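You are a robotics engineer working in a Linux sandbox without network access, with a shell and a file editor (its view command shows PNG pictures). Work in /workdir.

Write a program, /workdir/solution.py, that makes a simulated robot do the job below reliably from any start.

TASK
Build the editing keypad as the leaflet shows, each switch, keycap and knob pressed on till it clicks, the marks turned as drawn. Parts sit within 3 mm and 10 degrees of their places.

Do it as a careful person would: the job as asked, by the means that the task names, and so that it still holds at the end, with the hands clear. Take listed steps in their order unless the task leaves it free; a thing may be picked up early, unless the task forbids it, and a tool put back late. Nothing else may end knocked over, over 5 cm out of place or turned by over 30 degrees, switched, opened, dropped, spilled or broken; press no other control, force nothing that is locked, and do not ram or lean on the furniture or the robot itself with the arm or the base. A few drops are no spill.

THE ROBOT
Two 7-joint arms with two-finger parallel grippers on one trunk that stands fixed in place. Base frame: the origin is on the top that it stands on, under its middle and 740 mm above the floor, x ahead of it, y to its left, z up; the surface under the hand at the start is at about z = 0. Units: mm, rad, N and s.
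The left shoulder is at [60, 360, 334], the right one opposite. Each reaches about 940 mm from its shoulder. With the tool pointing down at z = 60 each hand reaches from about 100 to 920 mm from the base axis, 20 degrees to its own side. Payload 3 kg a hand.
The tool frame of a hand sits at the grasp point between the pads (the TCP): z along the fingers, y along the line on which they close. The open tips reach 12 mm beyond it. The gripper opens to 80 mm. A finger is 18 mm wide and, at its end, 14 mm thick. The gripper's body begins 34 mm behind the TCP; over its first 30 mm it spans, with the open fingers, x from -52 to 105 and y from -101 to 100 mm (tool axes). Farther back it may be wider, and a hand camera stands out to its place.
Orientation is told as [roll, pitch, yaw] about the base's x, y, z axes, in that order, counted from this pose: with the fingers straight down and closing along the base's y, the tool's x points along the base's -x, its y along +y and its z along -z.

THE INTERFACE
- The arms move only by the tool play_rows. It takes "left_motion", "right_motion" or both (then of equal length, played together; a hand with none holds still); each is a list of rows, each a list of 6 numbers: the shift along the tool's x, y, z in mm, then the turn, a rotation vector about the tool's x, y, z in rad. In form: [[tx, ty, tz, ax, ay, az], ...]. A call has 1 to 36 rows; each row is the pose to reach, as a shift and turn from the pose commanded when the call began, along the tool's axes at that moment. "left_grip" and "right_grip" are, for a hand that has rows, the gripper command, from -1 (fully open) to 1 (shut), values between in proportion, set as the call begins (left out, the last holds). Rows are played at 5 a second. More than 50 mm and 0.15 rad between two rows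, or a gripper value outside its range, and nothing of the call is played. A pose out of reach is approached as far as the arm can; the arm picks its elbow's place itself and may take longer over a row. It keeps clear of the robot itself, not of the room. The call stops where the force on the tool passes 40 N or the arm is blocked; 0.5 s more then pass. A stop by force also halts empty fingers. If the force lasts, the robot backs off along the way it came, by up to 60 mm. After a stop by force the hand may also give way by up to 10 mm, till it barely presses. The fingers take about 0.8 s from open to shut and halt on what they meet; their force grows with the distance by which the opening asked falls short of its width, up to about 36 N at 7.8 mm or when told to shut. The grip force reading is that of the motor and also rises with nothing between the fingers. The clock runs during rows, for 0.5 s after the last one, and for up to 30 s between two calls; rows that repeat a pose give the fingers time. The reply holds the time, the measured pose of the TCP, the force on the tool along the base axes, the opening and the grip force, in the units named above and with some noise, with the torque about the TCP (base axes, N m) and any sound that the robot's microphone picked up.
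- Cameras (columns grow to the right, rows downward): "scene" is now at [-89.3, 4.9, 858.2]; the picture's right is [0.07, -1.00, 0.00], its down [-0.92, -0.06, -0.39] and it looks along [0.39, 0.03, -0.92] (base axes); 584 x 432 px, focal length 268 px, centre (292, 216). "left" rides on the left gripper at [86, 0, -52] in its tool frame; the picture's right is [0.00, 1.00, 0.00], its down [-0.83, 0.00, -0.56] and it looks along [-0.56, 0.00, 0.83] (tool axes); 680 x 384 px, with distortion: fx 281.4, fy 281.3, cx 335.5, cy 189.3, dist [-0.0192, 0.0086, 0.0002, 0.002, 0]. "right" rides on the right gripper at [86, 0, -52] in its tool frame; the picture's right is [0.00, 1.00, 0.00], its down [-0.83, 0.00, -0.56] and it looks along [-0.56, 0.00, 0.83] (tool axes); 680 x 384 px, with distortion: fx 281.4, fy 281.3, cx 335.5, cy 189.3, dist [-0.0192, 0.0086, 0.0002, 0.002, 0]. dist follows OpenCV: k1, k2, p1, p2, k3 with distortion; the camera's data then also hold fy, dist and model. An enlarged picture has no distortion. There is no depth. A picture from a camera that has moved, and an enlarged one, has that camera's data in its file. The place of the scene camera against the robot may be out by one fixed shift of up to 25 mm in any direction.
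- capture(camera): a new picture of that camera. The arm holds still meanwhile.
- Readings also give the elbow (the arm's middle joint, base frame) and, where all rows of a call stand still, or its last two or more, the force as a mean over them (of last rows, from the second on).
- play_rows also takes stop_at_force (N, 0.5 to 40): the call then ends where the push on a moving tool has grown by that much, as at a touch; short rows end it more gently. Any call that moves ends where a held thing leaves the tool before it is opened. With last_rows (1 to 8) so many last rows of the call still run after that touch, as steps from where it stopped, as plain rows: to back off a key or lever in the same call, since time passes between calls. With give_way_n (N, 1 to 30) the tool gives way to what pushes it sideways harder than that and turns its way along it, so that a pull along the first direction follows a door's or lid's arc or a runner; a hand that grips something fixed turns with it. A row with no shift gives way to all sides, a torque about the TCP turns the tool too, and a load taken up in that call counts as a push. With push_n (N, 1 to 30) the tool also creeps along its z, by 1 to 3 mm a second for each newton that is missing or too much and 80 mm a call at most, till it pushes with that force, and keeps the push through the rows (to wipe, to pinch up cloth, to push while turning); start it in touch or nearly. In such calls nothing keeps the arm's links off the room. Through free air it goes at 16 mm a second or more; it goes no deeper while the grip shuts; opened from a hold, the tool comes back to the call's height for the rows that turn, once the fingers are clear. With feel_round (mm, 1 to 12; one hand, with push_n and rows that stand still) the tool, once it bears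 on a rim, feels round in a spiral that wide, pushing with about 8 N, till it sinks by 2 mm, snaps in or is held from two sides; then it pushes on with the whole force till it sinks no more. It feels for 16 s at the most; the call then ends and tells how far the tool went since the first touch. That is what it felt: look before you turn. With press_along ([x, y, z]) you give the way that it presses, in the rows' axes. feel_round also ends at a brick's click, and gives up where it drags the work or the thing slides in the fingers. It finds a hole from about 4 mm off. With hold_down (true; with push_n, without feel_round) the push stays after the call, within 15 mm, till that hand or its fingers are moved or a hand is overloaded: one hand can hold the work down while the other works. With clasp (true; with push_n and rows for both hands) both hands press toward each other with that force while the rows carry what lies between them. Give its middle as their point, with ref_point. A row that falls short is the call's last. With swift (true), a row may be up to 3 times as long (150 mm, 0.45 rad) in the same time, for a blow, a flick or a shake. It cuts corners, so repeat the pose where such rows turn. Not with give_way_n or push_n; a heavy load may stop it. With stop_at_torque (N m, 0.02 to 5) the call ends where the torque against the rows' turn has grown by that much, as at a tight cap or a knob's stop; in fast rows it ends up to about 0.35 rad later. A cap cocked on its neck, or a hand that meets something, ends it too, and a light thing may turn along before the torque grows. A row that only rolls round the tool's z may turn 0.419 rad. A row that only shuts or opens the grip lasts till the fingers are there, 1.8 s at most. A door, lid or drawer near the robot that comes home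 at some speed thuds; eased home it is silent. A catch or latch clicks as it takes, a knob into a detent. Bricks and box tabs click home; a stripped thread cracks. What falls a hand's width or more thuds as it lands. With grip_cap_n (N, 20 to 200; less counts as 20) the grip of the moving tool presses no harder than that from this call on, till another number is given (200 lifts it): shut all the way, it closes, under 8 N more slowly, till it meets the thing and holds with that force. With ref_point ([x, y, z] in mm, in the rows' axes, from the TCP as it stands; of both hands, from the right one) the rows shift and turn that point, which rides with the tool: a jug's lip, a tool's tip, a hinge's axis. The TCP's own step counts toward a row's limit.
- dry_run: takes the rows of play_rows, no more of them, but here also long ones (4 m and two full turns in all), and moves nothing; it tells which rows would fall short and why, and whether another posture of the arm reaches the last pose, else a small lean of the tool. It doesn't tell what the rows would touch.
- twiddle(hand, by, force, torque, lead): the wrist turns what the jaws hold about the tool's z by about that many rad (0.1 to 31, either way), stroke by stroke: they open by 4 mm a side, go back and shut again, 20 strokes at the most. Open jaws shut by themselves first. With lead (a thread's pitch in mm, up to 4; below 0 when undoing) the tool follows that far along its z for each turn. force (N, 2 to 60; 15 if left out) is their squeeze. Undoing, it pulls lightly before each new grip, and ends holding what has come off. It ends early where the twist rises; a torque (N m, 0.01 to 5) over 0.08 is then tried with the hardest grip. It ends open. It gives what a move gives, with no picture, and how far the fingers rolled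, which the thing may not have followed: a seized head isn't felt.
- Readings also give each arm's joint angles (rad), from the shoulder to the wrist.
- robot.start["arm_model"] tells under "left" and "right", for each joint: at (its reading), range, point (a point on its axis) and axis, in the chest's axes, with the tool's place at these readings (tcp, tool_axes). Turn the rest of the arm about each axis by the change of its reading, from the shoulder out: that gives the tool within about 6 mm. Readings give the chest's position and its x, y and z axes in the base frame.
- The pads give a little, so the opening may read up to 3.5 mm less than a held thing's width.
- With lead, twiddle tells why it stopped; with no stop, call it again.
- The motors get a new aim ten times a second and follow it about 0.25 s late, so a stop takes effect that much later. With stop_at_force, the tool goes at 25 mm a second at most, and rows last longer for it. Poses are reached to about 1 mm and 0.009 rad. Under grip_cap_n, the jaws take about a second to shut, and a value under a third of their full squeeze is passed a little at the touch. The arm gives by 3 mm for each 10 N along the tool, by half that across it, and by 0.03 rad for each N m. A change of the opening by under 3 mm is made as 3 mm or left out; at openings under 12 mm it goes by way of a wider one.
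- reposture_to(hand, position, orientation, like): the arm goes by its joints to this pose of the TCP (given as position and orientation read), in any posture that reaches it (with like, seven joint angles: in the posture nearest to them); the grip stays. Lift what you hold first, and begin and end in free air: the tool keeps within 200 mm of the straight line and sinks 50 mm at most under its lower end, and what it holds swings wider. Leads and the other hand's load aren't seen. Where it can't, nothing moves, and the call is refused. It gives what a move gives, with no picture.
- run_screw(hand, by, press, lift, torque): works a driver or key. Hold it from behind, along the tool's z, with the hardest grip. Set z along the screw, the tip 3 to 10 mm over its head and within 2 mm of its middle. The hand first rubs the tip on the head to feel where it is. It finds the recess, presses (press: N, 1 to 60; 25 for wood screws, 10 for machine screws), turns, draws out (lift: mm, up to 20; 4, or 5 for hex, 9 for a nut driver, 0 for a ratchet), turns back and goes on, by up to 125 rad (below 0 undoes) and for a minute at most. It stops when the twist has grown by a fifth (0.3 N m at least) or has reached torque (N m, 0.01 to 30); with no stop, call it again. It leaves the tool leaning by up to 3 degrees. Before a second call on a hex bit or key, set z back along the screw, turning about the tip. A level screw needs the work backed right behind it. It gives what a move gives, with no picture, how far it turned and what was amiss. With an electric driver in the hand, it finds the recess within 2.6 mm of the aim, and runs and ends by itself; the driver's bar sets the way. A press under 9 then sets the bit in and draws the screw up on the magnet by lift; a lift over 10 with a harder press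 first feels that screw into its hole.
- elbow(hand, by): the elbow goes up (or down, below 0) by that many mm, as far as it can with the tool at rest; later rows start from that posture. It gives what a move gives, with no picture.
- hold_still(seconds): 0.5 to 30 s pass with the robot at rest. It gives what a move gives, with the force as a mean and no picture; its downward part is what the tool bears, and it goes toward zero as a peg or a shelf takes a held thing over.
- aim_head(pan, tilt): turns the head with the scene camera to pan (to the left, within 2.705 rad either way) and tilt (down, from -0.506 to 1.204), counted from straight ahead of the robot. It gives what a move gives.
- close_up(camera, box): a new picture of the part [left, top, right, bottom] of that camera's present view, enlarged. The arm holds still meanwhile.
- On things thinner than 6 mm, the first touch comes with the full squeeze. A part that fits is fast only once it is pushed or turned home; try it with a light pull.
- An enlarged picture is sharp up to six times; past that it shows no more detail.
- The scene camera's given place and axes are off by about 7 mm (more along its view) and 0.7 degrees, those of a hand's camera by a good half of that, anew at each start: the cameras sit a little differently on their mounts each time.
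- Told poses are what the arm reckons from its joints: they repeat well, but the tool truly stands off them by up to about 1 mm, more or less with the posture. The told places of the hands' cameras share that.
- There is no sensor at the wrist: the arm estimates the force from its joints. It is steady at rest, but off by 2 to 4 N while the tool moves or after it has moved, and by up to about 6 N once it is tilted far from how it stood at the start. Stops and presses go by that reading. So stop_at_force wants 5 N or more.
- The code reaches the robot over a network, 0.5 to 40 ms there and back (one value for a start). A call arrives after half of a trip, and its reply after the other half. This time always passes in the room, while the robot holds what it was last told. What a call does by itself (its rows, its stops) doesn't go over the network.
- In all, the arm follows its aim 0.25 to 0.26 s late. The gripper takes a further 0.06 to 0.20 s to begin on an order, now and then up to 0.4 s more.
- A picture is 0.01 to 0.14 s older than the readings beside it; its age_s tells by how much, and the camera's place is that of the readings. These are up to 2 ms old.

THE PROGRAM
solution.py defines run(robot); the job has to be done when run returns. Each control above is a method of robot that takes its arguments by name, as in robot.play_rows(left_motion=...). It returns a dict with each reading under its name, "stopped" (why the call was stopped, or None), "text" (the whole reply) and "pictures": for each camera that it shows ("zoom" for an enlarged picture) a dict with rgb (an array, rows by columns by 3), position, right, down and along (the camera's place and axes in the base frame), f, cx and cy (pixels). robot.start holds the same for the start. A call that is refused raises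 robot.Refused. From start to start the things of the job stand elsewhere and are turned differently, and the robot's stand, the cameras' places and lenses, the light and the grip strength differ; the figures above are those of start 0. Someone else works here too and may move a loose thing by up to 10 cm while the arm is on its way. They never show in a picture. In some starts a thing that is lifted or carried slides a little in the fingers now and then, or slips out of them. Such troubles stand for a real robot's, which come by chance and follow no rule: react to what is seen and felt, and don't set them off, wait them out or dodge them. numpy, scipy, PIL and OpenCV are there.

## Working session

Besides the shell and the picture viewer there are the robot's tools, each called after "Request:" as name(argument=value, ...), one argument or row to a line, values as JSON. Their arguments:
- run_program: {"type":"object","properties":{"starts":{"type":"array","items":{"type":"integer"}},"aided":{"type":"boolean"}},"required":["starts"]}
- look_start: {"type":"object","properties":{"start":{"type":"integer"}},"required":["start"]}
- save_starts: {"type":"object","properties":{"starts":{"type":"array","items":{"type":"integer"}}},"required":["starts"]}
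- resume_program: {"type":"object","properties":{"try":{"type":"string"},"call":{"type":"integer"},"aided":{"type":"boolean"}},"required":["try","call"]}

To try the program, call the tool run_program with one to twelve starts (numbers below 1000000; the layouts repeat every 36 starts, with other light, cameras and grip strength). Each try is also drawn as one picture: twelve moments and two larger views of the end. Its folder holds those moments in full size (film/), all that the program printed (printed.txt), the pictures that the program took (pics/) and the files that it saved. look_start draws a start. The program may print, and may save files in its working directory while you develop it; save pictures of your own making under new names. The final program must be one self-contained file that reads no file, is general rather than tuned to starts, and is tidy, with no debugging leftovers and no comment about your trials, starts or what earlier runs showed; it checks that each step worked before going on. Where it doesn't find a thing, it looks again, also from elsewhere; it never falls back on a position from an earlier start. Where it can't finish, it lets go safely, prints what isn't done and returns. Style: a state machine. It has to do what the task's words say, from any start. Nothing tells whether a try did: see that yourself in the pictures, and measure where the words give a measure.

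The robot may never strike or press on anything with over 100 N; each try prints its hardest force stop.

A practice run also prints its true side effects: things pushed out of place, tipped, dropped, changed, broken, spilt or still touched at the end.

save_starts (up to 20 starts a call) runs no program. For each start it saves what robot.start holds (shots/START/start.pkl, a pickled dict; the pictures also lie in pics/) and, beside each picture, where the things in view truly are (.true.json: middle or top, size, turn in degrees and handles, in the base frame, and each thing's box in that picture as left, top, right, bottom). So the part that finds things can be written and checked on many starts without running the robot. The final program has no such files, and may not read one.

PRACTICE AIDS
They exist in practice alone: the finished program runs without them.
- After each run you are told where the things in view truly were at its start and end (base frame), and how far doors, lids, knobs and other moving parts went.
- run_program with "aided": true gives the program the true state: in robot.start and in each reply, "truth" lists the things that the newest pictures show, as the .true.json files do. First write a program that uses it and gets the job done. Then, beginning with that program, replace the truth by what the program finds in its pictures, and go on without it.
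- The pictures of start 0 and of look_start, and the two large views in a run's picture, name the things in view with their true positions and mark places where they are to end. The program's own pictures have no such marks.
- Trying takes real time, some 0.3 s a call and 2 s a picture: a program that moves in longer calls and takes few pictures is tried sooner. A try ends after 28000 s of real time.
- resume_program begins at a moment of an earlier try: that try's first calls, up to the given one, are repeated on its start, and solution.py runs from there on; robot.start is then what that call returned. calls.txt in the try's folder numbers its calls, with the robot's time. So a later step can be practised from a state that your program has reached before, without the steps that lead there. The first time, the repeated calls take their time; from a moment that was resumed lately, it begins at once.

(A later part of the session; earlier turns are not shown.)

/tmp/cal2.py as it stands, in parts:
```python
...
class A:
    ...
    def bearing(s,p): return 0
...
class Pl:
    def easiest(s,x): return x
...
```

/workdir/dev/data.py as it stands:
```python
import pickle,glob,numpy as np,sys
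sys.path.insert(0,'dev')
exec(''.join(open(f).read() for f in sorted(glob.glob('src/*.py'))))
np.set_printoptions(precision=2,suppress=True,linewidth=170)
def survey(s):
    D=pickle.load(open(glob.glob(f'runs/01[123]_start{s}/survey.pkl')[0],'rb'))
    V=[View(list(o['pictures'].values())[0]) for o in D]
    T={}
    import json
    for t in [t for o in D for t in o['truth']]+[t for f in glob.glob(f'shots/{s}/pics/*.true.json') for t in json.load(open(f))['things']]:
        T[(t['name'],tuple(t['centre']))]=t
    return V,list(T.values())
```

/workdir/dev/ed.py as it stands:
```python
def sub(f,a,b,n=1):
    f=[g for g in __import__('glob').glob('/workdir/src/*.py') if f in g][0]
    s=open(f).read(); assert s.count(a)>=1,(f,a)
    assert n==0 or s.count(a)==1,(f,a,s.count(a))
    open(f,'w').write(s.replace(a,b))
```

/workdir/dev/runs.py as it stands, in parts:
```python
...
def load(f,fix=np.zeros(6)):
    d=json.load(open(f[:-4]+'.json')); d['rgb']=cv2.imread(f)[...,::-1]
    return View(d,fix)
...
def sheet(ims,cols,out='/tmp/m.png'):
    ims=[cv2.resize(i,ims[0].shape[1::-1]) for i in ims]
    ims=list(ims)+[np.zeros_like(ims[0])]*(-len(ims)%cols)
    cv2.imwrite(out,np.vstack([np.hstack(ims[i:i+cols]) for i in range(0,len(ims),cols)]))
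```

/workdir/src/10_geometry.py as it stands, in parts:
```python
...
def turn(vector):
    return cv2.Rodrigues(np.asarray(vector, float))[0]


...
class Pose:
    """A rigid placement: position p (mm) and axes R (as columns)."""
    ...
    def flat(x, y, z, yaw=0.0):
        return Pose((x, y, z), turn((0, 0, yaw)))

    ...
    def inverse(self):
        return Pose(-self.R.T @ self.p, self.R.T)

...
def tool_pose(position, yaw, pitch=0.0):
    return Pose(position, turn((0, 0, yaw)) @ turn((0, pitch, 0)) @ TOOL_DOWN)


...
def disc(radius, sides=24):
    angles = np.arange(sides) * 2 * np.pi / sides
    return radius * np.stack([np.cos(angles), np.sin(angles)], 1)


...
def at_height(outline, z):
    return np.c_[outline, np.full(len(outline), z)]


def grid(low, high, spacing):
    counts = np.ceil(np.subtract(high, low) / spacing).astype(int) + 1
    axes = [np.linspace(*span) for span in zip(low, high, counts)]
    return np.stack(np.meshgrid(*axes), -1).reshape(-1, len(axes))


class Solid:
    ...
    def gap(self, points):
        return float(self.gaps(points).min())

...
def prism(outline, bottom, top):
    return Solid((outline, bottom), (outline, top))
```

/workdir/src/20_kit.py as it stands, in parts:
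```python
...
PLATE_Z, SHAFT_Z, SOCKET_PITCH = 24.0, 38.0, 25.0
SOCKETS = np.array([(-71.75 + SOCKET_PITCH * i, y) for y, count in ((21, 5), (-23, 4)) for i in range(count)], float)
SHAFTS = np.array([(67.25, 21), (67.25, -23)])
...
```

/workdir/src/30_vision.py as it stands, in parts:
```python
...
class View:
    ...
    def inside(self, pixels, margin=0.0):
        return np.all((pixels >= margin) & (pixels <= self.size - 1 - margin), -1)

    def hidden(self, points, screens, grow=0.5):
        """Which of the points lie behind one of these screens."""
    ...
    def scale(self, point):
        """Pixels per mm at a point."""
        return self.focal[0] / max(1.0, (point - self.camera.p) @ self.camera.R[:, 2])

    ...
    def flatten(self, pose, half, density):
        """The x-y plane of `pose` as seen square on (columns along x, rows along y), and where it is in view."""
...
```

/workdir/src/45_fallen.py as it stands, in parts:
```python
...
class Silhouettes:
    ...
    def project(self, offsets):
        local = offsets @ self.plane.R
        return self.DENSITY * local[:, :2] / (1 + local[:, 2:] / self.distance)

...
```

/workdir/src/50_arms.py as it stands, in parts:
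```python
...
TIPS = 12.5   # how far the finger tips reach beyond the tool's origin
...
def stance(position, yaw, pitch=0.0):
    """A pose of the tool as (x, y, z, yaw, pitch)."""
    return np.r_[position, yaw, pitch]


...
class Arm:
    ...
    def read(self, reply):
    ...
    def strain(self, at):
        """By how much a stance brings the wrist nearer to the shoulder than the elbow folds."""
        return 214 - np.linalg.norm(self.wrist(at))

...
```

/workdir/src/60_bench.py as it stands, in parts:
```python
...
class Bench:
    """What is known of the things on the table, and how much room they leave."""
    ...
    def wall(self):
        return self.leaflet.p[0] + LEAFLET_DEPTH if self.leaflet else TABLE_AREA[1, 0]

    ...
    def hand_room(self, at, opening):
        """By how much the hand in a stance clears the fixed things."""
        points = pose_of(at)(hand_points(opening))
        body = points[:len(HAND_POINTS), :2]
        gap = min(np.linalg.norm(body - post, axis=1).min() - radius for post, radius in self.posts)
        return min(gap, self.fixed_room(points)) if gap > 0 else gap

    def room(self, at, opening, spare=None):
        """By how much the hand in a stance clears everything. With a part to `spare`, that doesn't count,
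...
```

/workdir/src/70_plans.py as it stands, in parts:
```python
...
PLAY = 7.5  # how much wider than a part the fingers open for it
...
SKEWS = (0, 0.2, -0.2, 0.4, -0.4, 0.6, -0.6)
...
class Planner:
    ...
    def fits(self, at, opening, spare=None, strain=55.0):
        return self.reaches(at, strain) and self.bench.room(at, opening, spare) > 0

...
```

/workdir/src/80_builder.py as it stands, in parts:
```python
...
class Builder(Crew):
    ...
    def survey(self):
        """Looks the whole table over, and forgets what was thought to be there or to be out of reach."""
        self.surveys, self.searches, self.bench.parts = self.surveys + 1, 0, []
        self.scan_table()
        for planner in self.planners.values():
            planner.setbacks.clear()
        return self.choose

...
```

```bash
cd /workdir; cat src/30_vision*; cat dev/runs.py; ls dev shots | head -80
```

```text
# ---------------------------------------------------------------- pictures

class View:
    """One picture with its camera. `fix` corrects the told place of the camera, along its own axes.
    `tool` is the pose of the hand that took it; `screens` are (solid, pose) pairs that block the view."""

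    def __init__(self, picture, fix=np.zeros(6)):
        self.tool, self.screens = None, []
        self.image = np.asarray(picture["rgb"], np.float32)
        left, _, right = np.linalg.svd(np.array([picture["right"], picture["down"], picture["along"]]).T)
        self.told = Pose(picture["position"], left @ right)
        self.camera = self.told.nudged(fix)
        self.focal = np.array([picture["f"], picture.get("fy", picture["f"])])
        self.centre = np.array([picture["cx"], picture["cy"]]) - 0.5
        self.dist = picture.get("dist")
        self.size = np.array(self.image.shape[1::-1])

    def distort(self, xy):
        if self.dist is None:
            return xy
        k1, k2, p1, p2, k3 = self.dist
        x, y = np.clip(xy[..., 0], -2, 2), np.clip(xy[..., 1], -2, 2)
        r = x * x + y * y
        gain = r * (k1 + r * (k2 + r * k3))
        return xy + np.stack([x * gain + 2 * p1 * x * y + p2 * (r + 2 * x * x),
                              y * gain + p1 * (r + 2 * y * y) + 2 * p2 * x * y], -1)

    def project(self, points):
        local = (np.asarray(points, float) - self.camera.p) @ self.camera.R
        return self.centre + self.focal * self.distort(local[..., :2] / np.maximum(local[..., 2:], 1e-3))

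    def on_level(self, pixels, z):
        wanted = xy = (np.asarray(pixels, float) - self.centre) / self.focal
        for _ in range(4):
            xy = xy + wanted - self.distort(xy)
        return self.along_rays(self.camera(np.concatenate([xy, np.ones_like(xy[..., :1])], -1)), z)

    def along_rays(self, points, z):
        """The points moved along the lines of sight to this height."""
        rays = points - self.camera.p
        return self.camera.p + rays * (z - self.camera.p[2]) / np.minimum(rays[..., 2:], -1e-3)

    def inside(self, pixels, margin=0.0):
        return np.all((pixels >= margin) & (pixels <= self.size - 1 - margin), -1)

    def hidden(self, points, screens, grow=0.5):
        """Which of the points lie behind one of these screens."""
        behind, rays = np.zeros(len(points), bool), points - self.camera.p
        rays /= np.linalg.norm(rays, axis=1, keepdims=True)
        for solid, place in screens:
            back, toward = place.inverse(), place(solid.middle) - self.camera.p
            near = toward @ toward - (rays @ toward) ** 2 < (solid.radius + 2 * grow) ** 2
            if near.any():
                behind[near] |= solid.hides(back(self.camera.p), back(points[near]), grow)
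        return behind

    def scale(self, point):
        """Pixels per mm at a point."""
        return self.focal[0] / max(1.0, (point - self.camera.p) @ self.camera.R[:, 2])

    def sample(self, pixels, image=None):
        pixels = pixels.astype(np.float32)
        return cv2.remap(self.image if image is None else image, pixels[..., 0], pixels[..., 1],
                         cv2.INTER_LINEAR, borderMode=cv2.BORDER_REPLICATE)

    def flatten(self, pose, half, density):
        """The x-y plane of `pose` as seen square on (columns along x, rows along y), and where it is in view."""
        xs, ys = (np.arange(-round(h * density), round(h * density) + 1) / density for h in np.broadcast_to(half, 2))
        x, y = np.meshgrid(xs, ys)
        pixels = self.project(pose(np.stack([x, y, np.zeros_like(x)], -1)))
        blur = 0.4 * self.scale(pose.p) / density
        image = cv2.GaussianBlur(self.image, (0, 0), min(blur, 4.0)) if blur > 0.6 else self.image
        return self.sample(pixels, image), self.inside(pixels)


class Edges:
    """Points along the visible edges of a shape in one view, and where the picture shows those edges."""

    def __init__(self, view, shape, pose):
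        self.view = view
        eye = pose.inverse()(view.camera.p)
        outlines = [solid.points[cv2.convexHull(view.project(pose(solid.points)).astype(np.float32),
                                                clockwise=True, returnPoints=False)[:, 0]] for solid in shape.solids]
        points, tangents, contrasts, owners = [], [], [], []
        for index, (outline, contrast) in enumerate([(outline, shape.contrast) for outline in outlines] + shape.marks):
            sides = np.roll(outline, -1, 0) - outline
            lengths = np.linalg.norm(sides, axis=1)
            counts = np.maximum((lengths > 0.6) * 1, (lengths / shape.spacing - 0.8).astype(int))
            side = np.repeat(np.arange(len(outline)), counts)
            share = (np.arange(len(side)) - (np.cumsum(counts) - counts)[side] + 1) / (counts[side] + 1)
            points.append(outline[side] + sides[side] * share[:, None])
            tangents.append(sides[side] / lengths[side, None])
            contrasts += [contrast] * len(side)
            owners += [index] * len(side)
        points = np.vstack(points)
        seen = (pose(points) - view.camera.p) @ view.camera.R[:, 2] > 20
        for index, solid in enumerate(shape.solids):
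            seen &= ~solid.hides(eye, points, 0.1 if solid.points[:, 2].max() > 15 else -0.08) | np.equal(owners, index)
        for solid in shape.covers:
            seen &= ~solid.hides(eye, points)
        seen &= ~view.hidden(pose(points), view.screens)
        self.points, self.tangents, self.contrasts = points[seen], np.vstack(tangents)[seen], np.array(contrasts)[seen]
        self.marked = self.contrasts.any(1) & (np.array(owners)[seen] >= len(outlines))

    def measure(self, pose, reach):
        """Looks across each edge, `reach` mm to both sides, for the sharpest change of colour."""
        view = self.view
        pixels = view.project(pose(self.points))
        self.scale = view.scale(pose(np.average(self.points, 0, view.inside(pixels) + 1e-6)))
        along = view.project(pose(self.points + 0.1 * self.tangents)) - pixels
        along /= np.linalg.norm(along, axis=1, keepdims=True) + 1e-9
        self.normals = np.stack([along[:, 1], -along[:, 0]], 1)
        span = max(2.0, round(reach * self.scale))
        offsets = np.arange(-span - 2.5, span + 2.6, 0.5)
        across = pixels[:, None] + offsets[None, :, None] * self.normals[:, None]
        spread = max(0.6, 0.12 * self.scale)
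        profile = sum(view.sample(across + k * spread * along[:, None]) for k in (-1, 0, 1)) / 3
        slope = ndimage.gaussian_filter1d(profile, 2.0, axis=1, order=1) * 2
        grey = slope.mean(2, keepdims=True)
        strength = np.where(self.contrasts.any(1)[:, None], (slope * self.contrasts[:, None]).sum(2),
                            np.linalg.norm(slope - 0.4 * grey, axis=2))
        favoured = strength * (1 - 0.3 * (offsets / span) ** 2)
        best, rows = favoured[:, 5:-5].argmax(1) + 5, np.arange(len(pixels))
        before, peak, after = (strength[rows, best + k] for k in (-1, 0, 1))
        fine = 0.5 * (before - after) / np.minimum(before - 2 * peak + after, -1e-6)
        self.in_view = view.inside(pixels, span + 2)
        self.found = pixels + (offsets[best] + 0.5 * np.clip(fine, -1, 1))[:, None] * self.normals
        clearness = np.clip(peak / (0.06 * profile.mean((1, 2)) + 2.0), 0, 1)
        self.weights = clearness * (np.abs(fine) < 1.5) * self.in_view * np.where(self.marked, 1.0, 0.5)

    def misses(self, pose):
        return ((self.view.project(pose(self.points)) - self.found) * self.normals).sum(1) / self.scale

    def support(self, pose, chosen=True):
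        """The share of the chosen points in view that lie on a clear edge."""
        chosen = chosen & self.in_view
        good = np.abs(self.misses(pose)) < max(0.4, 0.7 / self.scale)
        good &= self.weights > np.where(self.marked, 0.3, 0.12)
        return float(good[chosen].sum() / max(chosen.sum(), 12))


ON_TABLE = np.array([5, 5, 0.001, 1e-5, 1e-5, 1.0])


def fit(views, shape, guess, leeway=ON_TABLE, reaches=(1.2, 0.6, 0.5)):
    """The pose near `guess` at which the shape's edges lie on those of the pictures.
    `leeway` is how far each of its six coordinates may be expected to be off."""
    pose, step, leeway = guess, np.zeros(6), np.r_[leeway[:5], 1e-5 if shape.turned else leeway[5]]
    deltas = np.diag([0.02, 0.02, 0.02, 0.002, 0.002, 0.002])
    for reach in reaches:
        edges = [Edges(view, shape, pose) for view in views]
        edges = [edge for edge in edges if len(edge.points)]
        if not edges:
            return guess, []
        for edge in edges:
            edge.measure(pose, reach)
        weights = np.concatenate([edge.weights for edge in edges])

        def misses(at):
            placed = guess.nudged(at)
            return np.concatenate([edge.misses(placed) for edge in edges])

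        slopes = np.stack([(misses(step + delta) - misses(step)) / delta.sum() for delta in deltas], 1)
        for tolerance in np.maximum(np.array([1.0, 0.5, 0.3, 0.2]) * reach, 0.4):
            miss = misses(step)
            trust = weights / (1 + (miss / tolerance) ** 2) ** 2 / 0.3 ** 2
            normal = slopes.T @ (slopes * trust[:, None]) + np.diag(leeway ** -2.0)
            step = step - np.linalg.solve(normal, slopes.T @ (trust * miss) + step / leeway ** 2)
        pose = guess.nudged(step)
    return pose, edges


def agreement(edges, pose, marked=True):
    return min((edge.support(pose, edge.marked == marked) for edge in edges), default=0.0)


exec(open('/workdir/dev/data.py').read())
import json,re
def log(*a): pass
def pics(run,t0=0,t1=1e9):
    T=[float(l.split()[1]) for l in open(f'runs/{run}/calls.txt') if l[0].isdigit() and l.split()[3] in('capture','close_up')]
    F=sorted((int(f.split('/')[-1].split('_')[0]),f) for f in glob.glob(f'runs/{run}/pics/*.png'))
    F=[f for n,f in F if n]
    return [f for t,f in zip(T,F) if t0<=t<=t1]
def load(f,fix=np.zeros(6)):
    d=json.load(open(f[:-4]+'.json')); d['rgb']=cv2.imread(f)[...,::-1]
    return View(d,fix)
def fixes(run):
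    F={}
    for l in open(f'runs/{run}/log.txt'):
        if l.split()[:1]==['fix']:
            n=[float(v) for v in re.findall(r'-?\d+\.?\d*',l)]; F[l.split()[1]]=np.r_[n[1:4],np.radians(n[4:7])]
    return F
def overlay(view,shape,pose,crop=None,k=1):
    im=cv2.resize(view.image[...,::-1].astype(np.uint8),None,fx=k,fy=k,interpolation=cv2.INTER_CUBIC)
    e=Edges(view,shape,pose)
    for p,m in zip(view.project(pose(e.points)),e.marked):
        cv2.circle(im,tuple(np.round(((p+.5)*k-.5)*16).astype(int)),14,(0,255,0) if m else (0,0,255),-1,cv2.LINE_AA,4)
    if crop:
        c=(view.project(pose((0,0,6)))+.5)*k; h=crop*view.scale(pose.p)*k
        im=cv2.resize(cv2.getRectSubPix(im,(int(2*h),int(2*h)),tuple(map(float,c))),(400,400),interpolation=cv2.INTER_AREA)
    return im
def sheet(ims,cols,out='/tmp/m.png'):
    ims=[cv2.resize(i,ims[0].shape[1::-1]) for i in ims]
    ims=list(ims)+[np.zeros_like(ims[0])]*(-len(ims)%cols)
    cv2.imwrite(out,np.vstack([np.hstack(ims[i:i+cols]) for i in range(0,len(ims),cols)]))
dev:
base.py
brief.py
build.sh
cal0.npy
collect.py
data.py
dbg.py
ed.py
eval_fallen.py
eval_hand.py
eval_held.py
eval_parts.py
exp.py
fallen.py
inhand.py
mont.py
refit.py
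runs.py
show.py
survey_run.py
t1.py
t2.py
t3.py
t4.py
t5.py
vis.py
x_drag.py
x_drop.py
x_grip.py
x_reach.py

shots:
0
1
10
11
12
13
14
15
16
17
18
19
2
3
4
5
6
7
8
9
```

```bash
cd /workdir; for r in $(ls runs | cut -c1-3 | sort -u | tail -14); do echo -n "$r: "; for d in runs/${r}_*; do s=${d#*start}; if grep -q "is built" $d/printed.txt 2>/dev/null; then echo -n "$s+ "; else echo -n "$s- "; fi; done; echo; done; cat dev/data.py; cat dev/x_grip.py | head -60
```

```text
015: 0- 
016: 0- 
017: 0- 2- 
018: 0- 
019: 0+ 1+ 10- 11- 2- 3- 4- 5+ 6- 7- 8- 9- 
020: 10- 11- 14- 15- 16- 3- 4- 6- 8- 9- 
021: 12- 7- 
022: 12- 7- 
023: 12- 2- 36+ 7- 
024: 11+ 12- 14- 16- 2- 6- 7- 8+ 
025: 16- 
026: 12- 14+ 16+ 2+ 6+ 7+ 
027: 12- 37+ 39+ 40- 41+ 45+ 46+ 49+ 
028: 12+ 40- 43+ 51- 53+ 54- 55+ 
import pickle,glob,numpy as np,sys
sys.path.insert(0,'dev')
exec(''.join(open(f).read() for f in sorted(glob.glob('src/*.py'))))
np.set_printoptions(precision=2,suppress=True,linewidth=170)
def survey(s):
    D=pickle.load(open(glob.glob(f'runs/01[123]_start{s}/survey.pkl')[0],'rb'))
    V=[View(list(o['pictures'].values())[0]) for o in D]
    T={}
    import json
    for t in [t for o in D for t in o['truth']]+[t for f in glob.glob(f'shots/{s}/pics/*.true.json') for t in json.load(open(f))['things']]:
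        T[(t['name'],tuple(t['centre']))]=t
    return V,list(T.values())

import pickle, copy
class Tap:
    """remembers the newest truth"""
    def __init__(s, robot): s._r = robot; s.truth = []; s.last = None
    def __getattr__(s, name):
        f = getattr(s._r, name)
        if name in ("capture", "close_up"):
            def g(**k):
                o = f(**k); s.truth = o.get("truth", []); s.last = list(o["pictures"].values())[0]; return o
            return g
        return f
SAMPLES = []
def sample(b, kind, where):
    """pictures of a fallen part"""
    arm = b.arm; arm.move(at_level(arm.at, 130), rest=1, opening=80)
    v = arm.look(); shots = [(b.robot.last, v.tool.p, v.tool.R)]
    name = "knob" if kind is KNOB else kind.name
    known = [p.pose.p for p in b.bench.parts] + [(b.bench.case @ s.home).p for s in b.bench.slots if s.filled and s.kind is kind]
    T = [t for t in b.robot.truth if name in t["name"] and all(np.linalg.norm(np.array(t["centre"][:2]) - k[:2]) > 5 for k in known)]
    if not T: log("    NOT IN VIEW"); return None
    t = min(T, key=lambda t: np.linalg.norm(np.array(t["centre"][:2]) - where[:2])); c = np.array(t["centre"])
    log("    FELL", kind.name, c - where, c, t["tilt"], t["yaw"])
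    for yaw in (0, -1.5, 1.3, -2.9):
        at = stance((*c[:2], 95), arm.bearing(c) + arm.sign * yaw)
        if len(shots) < 4 and b.planner.fits(at, 80) and b.go(at):
            v = arm.look([c], 30); shots.append((b.robot.last, v.tool.p, v.tool.R))
    SAMPLES.append(dict(kind=kind.name, truth=t, all=b.robot.truth, shots=shots, fix=arm.fix, where=where, case=(b.bench.case.p, b.bench.case.yaw),
                        filled=[s.filled for s in b.bench.slots], parts=[(p.kind.name, p.pose.p, p.pose.R) for p in b.bench.parts]))
    pickle.dump(SAMPLES, open("fallen.pkl", "wb"))
    if t["tilt"] < 3 and c[2] < 12: b.bench.note(v, c, (25, 25))
    else: b.bench.parts.append(Part(JUNK, Pose.flat(*c[:2], max(0, c[2] - 9)), 1))
    return t
JUNK = copy.copy(KNOB); JUNK.name = "junk"
def run(robot):
    b = Builder(Tap(robot)); rng = np.random.default_rng(1)
    b.clear_view(); b.find_case(); b.survey()
    b.use(b.arms[0] if b.bench.case.p[1] < 0 else b.arms[1])
    arm = b.arm
    if not arm.calibrated: b.calibrate_hand()
    stats = {}
    for n in range(400):
        if arm.time > 800: break
        group, tips = [("switch", 7.3), ("switch", 3.5), ("keycap", 1.0)][n % 3]
        SWITCH.tips = tips
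        if max(abs(arm.joints[2]), abs(arm.joints[4])) > 0.6: b.go_ready()
        choices = []
        for part in b.bench.parts:
            if part.kind.group == group:
                for grip in grips(part.kind)[:4]:
                    at = grip.on(part.pose)
                    if abs(arm.twist(at)) < 1.6 and b.planner.fits(at, grip.opening, [part]):
                        for spot in b.bench.free_spots(np.array([300, 200 * rng.choice([-1, 1])]), []):
                            goal = stance((*spot, grip.height), at[3] + rng.uniform(-.8, .8))
                            if np.linalg.norm(spot - at[:2]) > 70 and b.planner.fits(goal, grip.opening + 4): choices.append((part, grip, goal, None))
        b.job = job = b.planner.first_possible(choices[i] for i in rng.permutation(len(choices))[:6])
        if not job: continue
        if b.approach() != b.take: continue
        if b.take() != b.carry: b.back_off(); continue
        key = f"{group}{tips}"; st = stats.setdefault(key, [0, 0, []]); st[0] += 1
```

```bash
cd /workdir; cat > /tmp/a.py <<'E'
exec(open('/workdir/dev/runs.py').read())
for s in range(20):
    try: V,T=survey(s)
    except Exception as e: print(s,'ERR',e); continue
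    D=pickle.load(open(f'shots/{s}/start.pkl','rb'))
    sh=np.array(D['arm_model']['left']['point'][0][:2]); sr=np.array(D['arm_model']['right']['point'][0][:2])
    out=[]
    for t in T:
        c=np.array(t['centre'][:2]); 
        r=np.linalg.norm(c-sh); r2=np.linalg.norm(c-sr); r0=np.linalg.norm(c)
        if (min(r,r2)<150 or r0<130) and any(k in t['name'] for k in('switch','keycap','knob')):
            out.append((min(r,r2,r0+50),f"{t['name'][:9]}({c[0]:.0f},{c[1]:.0f}) r{min(r,r2):.0f}/m{r0:.0f} b{np.degrees(np.arctan2(*(c-sh)[::-1])):.0f}"))
    print(s,sh,len(T),' | '.join(o for _,o in sorted(out)))
E
python /tmp/a.py
```

```text
0 [ 60. 360.] 22 green key(151,-242) r149/m285 b-81 | key switc(111,41) r323/m118 b-81
1 [ 60. 360.] 22 key switc(139,237) r146/m275 b-57 | orange ke(206,-332) r149/m391 b-78
2 [ 60. 360.] 22 blue keyc(147,280) r118/m316 b-43
3 [ 60. 360.] 22 
4 [ 60. 360.] 20 key switc(160,297) r118/m337 b-32
5 [ 60. 360.] 22 key switc(131,236) r143/m270 b-60
6 [ 60. 360.] 19 key switc(140,259) r129/m294 b-52
7 [ 60. 360.] 17 
8 [ 60. 360.] 22 key switc(108,239) r130/m262 b-68 | knurled k(59,-219) r141/m227 b-90
9 [ 60. 360.] 22 key switc(160,296) r119/m336 b-33
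10 [ 60. 360.] 22 key switc(175,359) r115/m399 b-0
11 [ 60. 360.] 21 key switc(150,266) r130/m305 b-46
12 [ 60. 360.] 19 orange ke(5,90) r276/m90 b-102 | key switc(204,328) r148/m386 b-13 | pink keyc(36,-117) r244/m122 b-93
13 [ 60. 360.] 22 key switc(179,316) r127/m363 b-20 | knurled k(106,-18) r345/m108 b-83 | key switc(42,118) r243/m125 b-94
14 [ 60. 360.] 22 key switc(88,236) r127/m252 b-77
15 [ 60. 360.] 21 key switc(162,307) r115/m347 b-27 | key switc(80,224) r137/m238 b-82 | pink keyc(171,-268) r144/m318 b-80 | green key(109,-50) r314/m120 b-83
16 [ 60. 360.] 20 key switc(77,248) r113/m260 b-81
17 [ 60. 360.] 22 knurled k(185,330) r129/m378 b-13
18 [ 60. 360.] 20 key switc(196,367) r136/m416 b3
19 [ 60. 360.] 21 key switc(168,303) r122/m346 b-28
```

```bash
cd /workdir; cat > /tmp/a.py <<'E'
exec(open('/workdir/dev/runs.py').read())
b=Bench([np.array([60.,360]),np.array([60.,-360])])
def front(p,d): p=abs(p); return TIPS*np.sin(p)-9*np.cos(p)+min(d/np.tan(p),18*np.cos(p))
for name,waist,width in (('switch',6.25,18),('keycap',3.35,21),('knob',16,22.4)):
  for pitch in (-0.5,-0.6,-0.65,0.7,0.85,0.9):
    out=[]
    for side,lap in ((0,-3),(0,2.5),(0.5,2.5),(1,2.5),(1,5)):
        best=(999,0)
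        for skew in np.radians(np.arange(-60,61,5)):
            yaw=skew+(np.pi if pitch>0 else 0)
            ahead,across=turn((0,0,yaw))[:2,:2].T
            short=np.sign(pitch)*(front(pitch,waist-0.8)-lap)
            aside=side*(80-PLAY-width)/2; h=0.8+TIPS*np.cos(pitch)+9*abs(np.sin(pitch))
            def ok(r,yaw=yaw):
                return b.hand_room(stance((*np.array([60+r,360])+short*ahead-aside*across,h),yaw,pitch),width+PLAY+2*abs(aside))>0
            def ok2(r):
                y=yaw+np.pi; a,c=turn((0,0,y))[:2,:2].T
                return b.hand_room(stance((*np.array([60+r,360])+short*a-aside*c,h),y,pitch),width+PLAY+2*abs(aside))>0
            for f,fl in((ok,0),(ok2,1)):
                if not f(160): continue
                lo,hi=70,160
                for _ in range(8):
                    m=(lo+hi)/2
                    if f(m): hi=m
                    else: lo=m
                if hi<best[0]: best=(hi,np.degrees(skew),fl)
        out.append(f"s{side} l{lap}: {best[0]:.0f}@{best[1]:.0f}")
    print(name,pitch,' | '.join(out))
E
python /tmp/a.py; cat dev/x_reach.py
```

```text
switch -0.5 s0 l-3: 115@0 | s0 l2.5: 121@0 | s0.5 l2.5: 121@-25 | s1 l2.5: 115@-25 | s1 l5: 117@-25
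switch -0.6 s0 l-3: 999@0 | s0 l2.5: 999@0 | s0.5 l2.5: 999@0 | s1 l2.5: 999@0 | s1 l5: 999@0
switch -0.65 s0 l-3: 999@0 | s0 l2.5: 999@0 | s0.5 l2.5: 999@0 | s1 l2.5: 999@0 | s1 l5: 999@0
switch 0.7 s0 l-3: 134@-50 | s0 l2.5: 139@-45 | s0.5 l2.5: 128@45 | s1 l2.5: 119@40 | s1 l5: 121@40
switch 0.85 s0 l-3: 119@0 | s0 l2.5: 124@0 | s0.5 l2.5: 118@45 | s1 l2.5: 109@40 | s1 l5: 112@40
switch 0.9 s0 l-3: 999@0 | s0 l2.5: 999@0 | s0.5 l2.5: 999@0 | s1 l2.5: 999@0 | s1 l5: 999@0
keycap -0.5 s0 l-3: 121@0 | s0 l2.5: 126@0 | s0.5 l2.5: 126@-25 | s1 l2.5: 121@-25 | s1 l5: 123@-25
keycap -0.6 s0 l-3: 999@0 | s0 l2.5: 999@0 | s0.5 l2.5: 999@0 | s1 l2.5: 999@0 | s1 l5: 999@0
keycap -0.65 s0 l-3: 999@0 | s0 l2.5: 999@0 | s0.5 l2.5: 999@0 | s1 l2.5: 999@0 | s1 l5: 999@0
keycap 0.7 s0 l-3: 136@-50 | s0 l2.5: 141@-45 | s0.5 l2.5: 132@45 | s1 l2.5: 122@40 | s1 l5: 125@40
keycap 0.85 s0 l-3: 121@0 | s0 l2.5: 127@0 | s0.5 l2.5: 121@45 | s1 l2.5: 112@40 | s1 l5: 115@35
keycap 0.9 s0 l-3: 999@0 | s0 l2.5: 999@0 | s0.5 l2.5: 999@0 | s1 l2.5: 999@0 | s1 l5: 999@0
knob -0.5 s0 l-3: 110@0 | s0 l2.5: 115@0 | s0.5 l2.5: 115@0 | s1 l2.5: 110@-25 | s1 l5: 113@-25
knob -0.6 s0 l-3: 999@0 | s0 l2.5: 999@0 | s0.5 l2.5: 999@0 | s1 l2.5: 999@0 | s1 l5: 999@0
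knob -0.65 s0 l-3: 999@0 | s0 l2.5: 999@0 | s0.5 l2.5: 999@0 | s1 l2.5: 999@0 | s1 l5: 999@0
knob 0.7 s0 l-3: 129@0 | s0 l2.5: 133@-50 | s0.5 l2.5: 124@45 | s1 l2.5: 116@40 | s1 l5: 118@40
knob 0.85 s0 l-3: 112@0 | s0 l2.5: 117@0 | s0.5 l2.5: 114@45 | s1 l2.5: 106@40 | s1 l5: 108@40
knob 0.9 s0 l-3: 999@0 | s0 l2.5: 999@0 | s0.5 l2.5: 999@0 | s1 l2.5: 999@0 | s1 l5: 999@0

import re
def run(robot):
    b = Builder(robot); b.clear_view()
    L, R = b.arms
    R.reposture(R.ready)
    R.move(stance((220, 150, 100), 1.6), rest=2, opening=24)
    def nearest(arm, phi, facing, pitch, skew, lift=1.0):
        out = np.array([np.cos(phi), np.sin(phi)])
        yaw = phi + np.pi + skew + (np.pi if facing else 0)
        z = lift + TIPS * np.cos(pitch) + 9 * abs(np.sin(pitch))
        at = lambda r, z: stance((*(L.shoulder + r * out), z), yaw, pitch)
        tr = arm.trace([at(230, 90), at(190, z)], 150, 0.7)
        radii = [180, 170, 160] + list(range(151, 90, -3))
        tr2 = tr + [np.r_[at(r, z)[:3], tr[-1][3:]] for r in radii]
        t = robot.dry_run(**arm.rows(tr2[:36])).get(arm.side + " hand would fall short")
        if not t: return "free"
        m = re.search(r"\(row (\d+): (.*?);", t); k = int(m[1]) - len(tr) - 1
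        why = "b" if "body" in m[2] else "o" if "other" in m[2] else "j" if "joint" in m[2] else "?"
        return f"{radii[k - 1] if k > 0 else 999}{why}"
    for deg in (-110, -95, -80, -65, -45, -20):
        for facing, pitches in ((0, (0, -0.25, -0.5, -0.8)), (1, (0, 0.3, 0.6, 0.85, 1.1))):
            for pitch in pitches:
                log(deg, facing, pitch, [nearest(R, np.radians(deg), facing, pitch, skew) for skew in (-0.7, -0.35, 0, 0.35, 0.7)], nearest(R, np.radians(deg), facing, pitch, 0, 6), nearest(R, np.radians(deg), facing, pitch, 0, 16))
    log(robot.dry_run(right_motion=[[0,0,0,0,0,0]])["text"])
```

```bash
cd /workdir; grep -l "^-110" runs/*/log.txt | head; f=$(grep -l "^-110" runs/*/log.txt | tail -1); grep -E "^-(80|45|20) " $f | tr -d "',"; tail -3 $f | cut -c1-600; grep -h " x " runs/028_start51/log.txt | cut -c1-260 | sort | uniq | head -8
```

```text
runs/025_start16/log.txt
-80 0 0 [160b 160b 160b 160b 170b] 160b 160o
-80 0 -0.25 [151b 145b 142b 145b 145b] 142b 142b
-80 0 -0.50 [142b 130b 127b 130b 133b] 127b 127b
-80 0 -0.80 [999b 109b 106b 112b 118b] 106b 112b
-80 1 0 [180b 999b 999b 999b 180b] 999b 999b
-80 1 0.30 [170b 999b 999b 999b 160b] 999b 999b
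-80 1 0.60 [148b 160b 160b 160b 145b] 160b 160b
-80 1 0.85 [999o 999o 999o 130b 130b] 999o 999o
-80 1 1.10 [999o 999o 999o 999o 109b] 999o 999o
-45 0 0 [160b 160b 160b 160b 170b] 160o 170o
-45 0 -0.25 [145b 145b 142b 145b 142b] 142b 142b
-45 0 -0.50 [133b 130b 127b 130b 133b] 127b 127b
-45 0 -0.80 [118b 112b 106b 112b 118b] 106b 115b
-45 1 0 [999o 999b 999b 999b 180b] 999b 999b
-45 1 0.30 [170b 999b 999b 999b 170b] 999b 999b
-45 1 0.60 [148b 160b 160b 160b 148b] 160b 160b
-45 1 0.85 [999o 999o 130b 133b 130b] 130b 130b
-45 1 1.10 [999o 999o 103b 106b 109b] 103b 118b
-20 0 0 [160b 160b 160b 160b 170b] 160b 160b
-20 0 -0.25 [145b 145b 142b 145b 142b] 142b 142b
-20 0 -0.50 [133b 130b 127b 130b 130b] 127b 127b
-20 0 -0.80 [118b 112b 106b 109b 115b] 106b 112b
-20 1 0 [999o 999b 999b 999b 180b] 999b 999b
-20 1 0.30 [170b 999b 999b 999b 170b] 999b 999o
-20 1 0.60 [148o 160b 160b 160b 148b] 160b 160b
-20 1 0.85 [130b 130b 127b 130b 130b] 127b 127b
-20 1 1.10 [109b 106b 103b 103b 999?] 103b 115b
-20 1 0.85 ['130b', '130b', '127b', '130b', '130b'] 127b 127b
-20 1 1.10 ['109b', '106b', '103b', '103b', '999?'] 103b 115b
every row is in reach
      x left [  68.65 -119.98   93.     -1.55    0.3 ] 1 row 3, 4 (row 3: the arm would meet the other arm; short by 26.0 mm and 0.14 rad; no clear posture reaches the last pose from here; it does with the t
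      x left [  68.65 -119.98   93.     -1.55    0.3 ] 3 row 7, 8 (row 7: the arm would meet the other arm; short by 43.0 mm and 0.0 rad; no clear posture reaches the last pose from here; it does with the to
      x left [ 176.17 -181.11  135.     -1.36    0.15] 1 row 3, 4 (row 3: the arm would meet the other arm; short by 4.0 mm and 0.0 rad; no clear posture reaches the last pose from here; it does with the too
      x left [ 176.17 -181.11  135.     -1.36    0.15] 3 row 4, 5 (row 4: the arm would meet the other arm; short by 4.0 mm and 0.0 rad; no clear posture reaches the last pose from here; it does with the too
      x left [ 202.67 -194.     93.     -3.22    0.15] 1 row 1, 2, 3, 4 (row 1: the arm would meet the other arm; short by 0.0 mm and 0.175 rad; another posture of the arm reaches the last pose)
      x left [ 21.28 645.55  93.     3.21   0.5 ] 6 row 9, 10, 11 (row 9: joint 2, 7 at its end (1 is at the shoulder); short by 5.0 mm and 0.192 rad; another posture of the arm reaches the last pose)
      x left [ 214.67 -152.     93.      0.22    0.15] 1 row 5, 6 (row 5: joint 7 at its end (1 is at the shoulder); short by 0.0 mm and 0.384 rad; another posture of the arm reaches the last pose)
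      x left [ 214.67 -152.     93.      0.22    0.15] 3 row 7, 8, 9, 10 (row 7: joint 7 at its end (1 is at the shoulder); short by 0.0 mm and 0.681 rad; another posture of the arm reaches the last pose)
```

```bash
cd /workdir; cat > /tmp/a.py <<'E'
exec(open('/workdir/dev/runs.py').read())
ims=[]
for s in (15,4,12,18,7,10):
    V,T=survey(s)
    v=V[0]
    im,seen=v.flatten(Pose((280,100,0)),(480,800),0.35)
    im=(im*seen[...,None])[...,::-1].astype(np.uint8).copy()
    for y in (-600,-400,600,750): cv2.line(im,(0,int((y+700)*.35)),(20,int((y+700)*.35)),(0,0,255),2)
    cv2.putText(im,str(s),(30,20),0,.7,(0,255,255),2)
    ims.append(im[::-1].copy())
sheet(ims,6)
E
python /tmp/a.py; ls runs/028_start51/film | head -20
```

```text
00_0s.png
01_65s.png
02_110s.png
03_214s.png
04_407s.png
05_606s.png
06_750s.png
07_1018s.png
08_1395s.png
09_1744s.png
10_1936s.png
11_2222s.png
```

View /tmp/m.png

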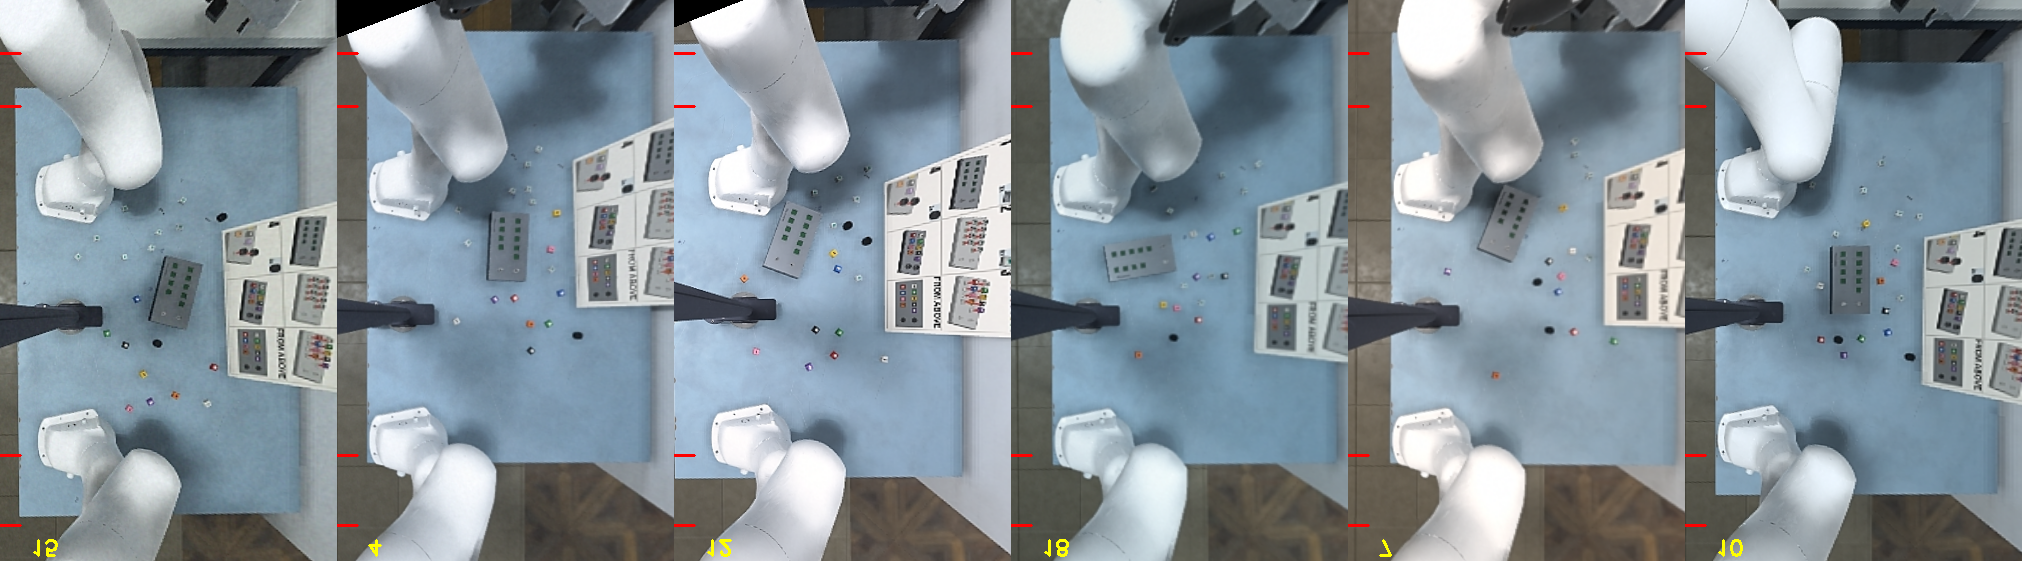

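```bash
cd /workdir; cat > /tmp/e.py <<'E'
import sys; sys.path.insert(0,'dev')
from ed import sub
# (b)
sub('40_','TABLE_AREA = np.array([(-100.0, -560.0), (680.0, 680.0)])','TABLE_AREA = np.array([(-100.0, -480.0), (680.0, 600.0)])')
sub('60_','''MAST = prism(disc(52), -1, 800)
''','''MAST = prism(disc(52), -1, 800)
SIDE_ROOM = 690.0  # farther to the side than this there may be other furniture
''')
sub('60_','''        """By how much the points clear the table, the robot, the leaflet and the wall."""
        gaps = [points[:, 2].min()] + [foot.gap(points - place) for foot, place in self.feet]
''','''        """By how much the points clear the table, the robot, the leaflet and the room."""
        gaps = [points[:, 2].min(), SIDE_ROOM - np.abs(points[:, 1]).max()]
        gaps += [foot.gap(points - place) for foot, place in self.feet]
''')
# (c) grips
sub('70_','''# Ways to lean the hand: its pitch; how far it stays from the part's middle, away from its camera; and how far
# it stays to one side, as a share of what the open fingers allow, so that one of them sweeps the part in.
LEANS = [(pitch, short, 0) for pitch, short in ((0, 0), (0, 4), (0, -4), (-0.3, -2), (0.35, 2), (0.6, 4))]
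LEANS += [(pitch, short, side) for pitch, short in ((-0.5, -4), (-0.5, -7), (-0.6, -8), (0.85, 6), (0.85, 10))
          for side in (0, 0.5, -0.5, 1, -1)]
''','''# Ways to lean the hand: its pitch; how far the fingers lap over the part's middle; and how far the hand stays
# to one side, as a share of what the open fingers allow, so that one of them sweeps the part in.
LEANS = [(0, 9, 0), (0, 5, 0), (0, 13, 0), (-0.3, 6, 0), (0.35, 6, 0), (0.6, 5, 0)]
LEANS += itertools.product((-0.5, 0.85, 0.95), (5, 2.5), (0, 0.5, -0.5, 1, -1))
''')
sub('70_','''def grips(points, yaws, tips, skews=(0,), leans=LEANS):''','''def finger_edge(pitch, height):
    """How far the fingers of a leaning hand reach ahead of the tool's origin, this high over their lowest corner."""
    sine, cosine = np.sin(abs(pitch)), np.cos(pitch)
    return TIPS * sine - 9 * cosine + min(height / max(sine, 0.01), 18) * cosine


def grips(points, yaws, tips, skews=(0,), leans=LEANS):''')
sub('70_','''    found, middle = [], (points.min(0) + points.max(0))[:2] / 2''','''    found, middle = [], (points.min(0) + points.max(0)) / 2''')
sub('70_','''        for (pitch, short, side), z in itertools.product(leans, tips):
            aside, height = side * (80 - PLAY - width) / 2, z + TIPS * np.cos(pitch) + 9 * abs(np.sin(pitch))
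            awkwardness = abs(pitch) + 2 * abs(skew) + 0.005 * short ** 2 + 0.5 * abs(side) + 0.15 * abs(z - tips[0])
            at = stance((*middle + short * ahead - aside * across, height), yaw + skew, pitch)
''','''        for (pitch, lap, side), z in itertools.product(leans, tips):
            aside, height = side * (80 - PLAY - width) / 2, z + TIPS * np.cos(pitch) + 9 * abs(np.sin(pitch))
            short = (finger_edge(pitch, max(middle[2] - z, 2)) - lap) * (-1 if pitch < 0 else 1)
            awkwardness = abs(pitch) + 2 * abs(skew) + 0.01 * (lap - 9) ** 2 + 0.5 * abs(side) + 0.15 * abs(z - tips[0])
            at = stance((*middle[:2] + short * ahead - aside * across, height), yaw + skew, pitch)
''')
sub('70_','''    tips = {kind.tips, 0.8} if part.standing else np.arange(part.bottom + 1.2, points[:, 2].max() - 6, 2.5)
    return grips(points, yaws, sorted(tips, reverse=part.standing), SKEWS if len(sides) < 3 else (0,))''',
'''    tips = np.arange(part.bottom + (0.8 if part.standing else 1.2), points[:, 2].max() - 6, 2.5)
    return grips(points, yaws, tips[:3] if part.standing else tips, SKEWS if len(sides) < 3 else (0,))''')
sub('70_','''        ends = [case(at_height(disc(3, 8) + spot, SHAFT_Z)) for spot in SHAFTS]''','''        ends = [case(at_height(disc(3, 8) + spot, SHAFT_Z - 4)) for spot in SHAFTS]''')
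sub('70_','''        """Stances from which the hand's camera looks down on a point, each from another side."""
        outward = Pose.flat(*point[:2], height, self.arm.bearing(point))
        for yaw in outward.yaw + self.arm.sign * np.array([0, -1.9, 1.5, -1, -2.8]):
            stances = [stance(outward((beyond, aside, 0)), yaw, pitch) for beyond, aside, pitch in (
                (0, 0, 0.15), (50, 0, 0), (50, 0, 0.5), (-50, 0, 0.15), (0, 60, 0), (0, -60, 0), (110, 0, 0.3))]
            yield from self.easiest(stances)[:1]
''','''        """Stances at this height from which the hand's camera sees a point well, each from another side."""
        arm, choices, sides = self.arm, [], []
        offsets = at_height(grid((-150, -150), (150, 150), 25), height - point[2])
        for turned, pitch in itertools.product((0, -1.9, 1.5, -1, 0.8, -2.8), (0.15, 0.6, -0.2)):
            yaw = arm.bearing(point) + arm.sign * turned
            camera = tool_pose(point, yaw, pitch) @ arm.mount
            x, y, z = camera.inverse()(point - offsets).T
            for offset in offsets[(np.abs(x) < 0.7 * z) & (y > -0.4 * z) & (y < 0.15 * z)]:
                at, side = stance(point + offset, yaw, pitch), camera.p + offset - point
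                cost = np.linalg.norm(offset[:2]) / 60 + 0.1 * abs(turned) + 2 * abs(pitch - 0.15)
                choices.append((cost + max(0, arm.strain(at)) / 20, at, side / np.linalg.norm(side)))
        for _, at, side in sorted(choices, key=lambda choice: choice[0]):
            if all(side @ other < 0.82 for other in sides) and self.fits(at, 80):
                sides.append(side)
                yield at
''')
# (a)
sub('40_','''    best = functools.reduce(better, guesses, (0.5, None))
    # The rows of sockets also match fairly well when they are off by one.
    shifted = [best[1] @ Pose((way * SOCKET_PITCH, 0, 0)) for way in (-1, 1) if best[1]]
    return functools.reduce(better, shifted, best)[1]
''','''    best = functools.reduce(better, guesses, (0.5, None))
    # The rows of sockets also match fairly well when they are off by one. It takes a view of their ends to tell.
    shifted = [best[1] @ Pose((way * SOCKET_PITCH, 0, 0)) for way in (-1, 1) if best[1]]
    if all(shows_sockets(view, case) for case in shifted):
        best = functools.reduce(better, shifted, best)
    return best[1]
''')
sub('40_','''def fit_case(view''','''def shows_sockets(view, case):
    """Whether a view takes in all the sockets of a case at this pose."""
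    sockets = case(at_height(SOCKETS, PLATE_Z))
    return view.inside(view.project(sockets), 7 * view.scale(case.p)).all() and not view.hidden(sockets, view.screens).any()


def fit_case(view''')
E
python /tmp/e.py; grep -n "case " runs/028_start12/log.txt | sed -n 1,30p | cut -c1-120
```

```text
2:find_case 7.00
7:    case [137.59 195.14  -1.18] -110.08 [  5.92 -14.86  -1.18]
8:    case [138.84 195.33  -0.75] -110.28 [1.25 0.19 0.43]
9:    case [137.67 194.3   -0.81] -110.44 [-1.16 -1.03 -0.06]
10:    case [138.73 195.38  -0.59] -110.02 [1.05 1.08 0.22]
11:    case [138.26 193.77  -1.43] -110.22 [-0.47 -1.61 -0.84]
12:    case [138.72 194.85  -1.15] -110.23 [0.46 1.08 0.28]
15:    case [138.51 195.01   0.06] -110.59 [-0.1  -0.02 -0.01]
16:    case [138.46 195.19   0.4 ] -110.74 [-0.05  0.18  0.33]
17:    case [138.79 194.97   0.06] -110.79 [ 0.33 -0.22 -0.34]
18:    case [138.67 194.82   0.29] -110.56 [-0.12 -0.15  0.23]
19:    case [138.26 194.78  -0.25] -110.72 [-0.41 -0.05 -0.53]
20:    case [138.64 195.13  -0.08] -110.73 [0.38 0.36 0.16]
23:    case [138.32 195.33  -0.3 ] -110.73 [-0.29  0.3  -0.37]
27:    case [138.15 195.1    0.4 ] -110.67 [-0.17 -0.24  0.7 ]
31:    case [138.51 194.76   0.69] -110.67 [ 0.37 -0.33  0.29]
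41:    case [137.67 191.19  -0.91] -109.82 [-0.84 -3.58 -1.6 ]
42:    case [141.55 192.49   0.43] -109.81 [3.88 1.3  1.34]
43:    case [138.05 192.71  -1.42] -109.98 [-3.51  0.22 -1.85]
44:    case [136.12 195.28  -0.8 ] -109.87 [-1.92  2.58  0.62]
45:    case [139.55 197.22   0.19] -109.69 [3.42 1.93 1.  ]
48:    case [139.37 194.52   0.15] -110.37 [-0.08 -0.47 -0.4 ]
49:    case [139.48 194.7    0.83] -110.36 [0.1  0.18 0.68]
50:    case [139.44 195.08   0.52] -110.32 [-0.04  0.38 -0.31]
51:    case [139.53 194.97   0.42] -110.40 [ 0.09 -0.11 -0.1 ]
52:    case [139.65 194.2    1.19] -110.26 [ 0.12 -0.77  0.77]
94:  JOB left case [135.75 124.64  41.5    0.     0.  ] -> None [165.52  88.25  41.5   -0.45   0.  ] 1
96:    case [138.88 194.67   1.46] -110.42 [-0.57 -0.32  0.91]
99:    case [158.71 157.66   1.1 ] -102.67 [-40.57   8.33   0.55]
101:    case [158.64 157.66   0.96] -102.53 [-0.07  0.   -0.14]
```

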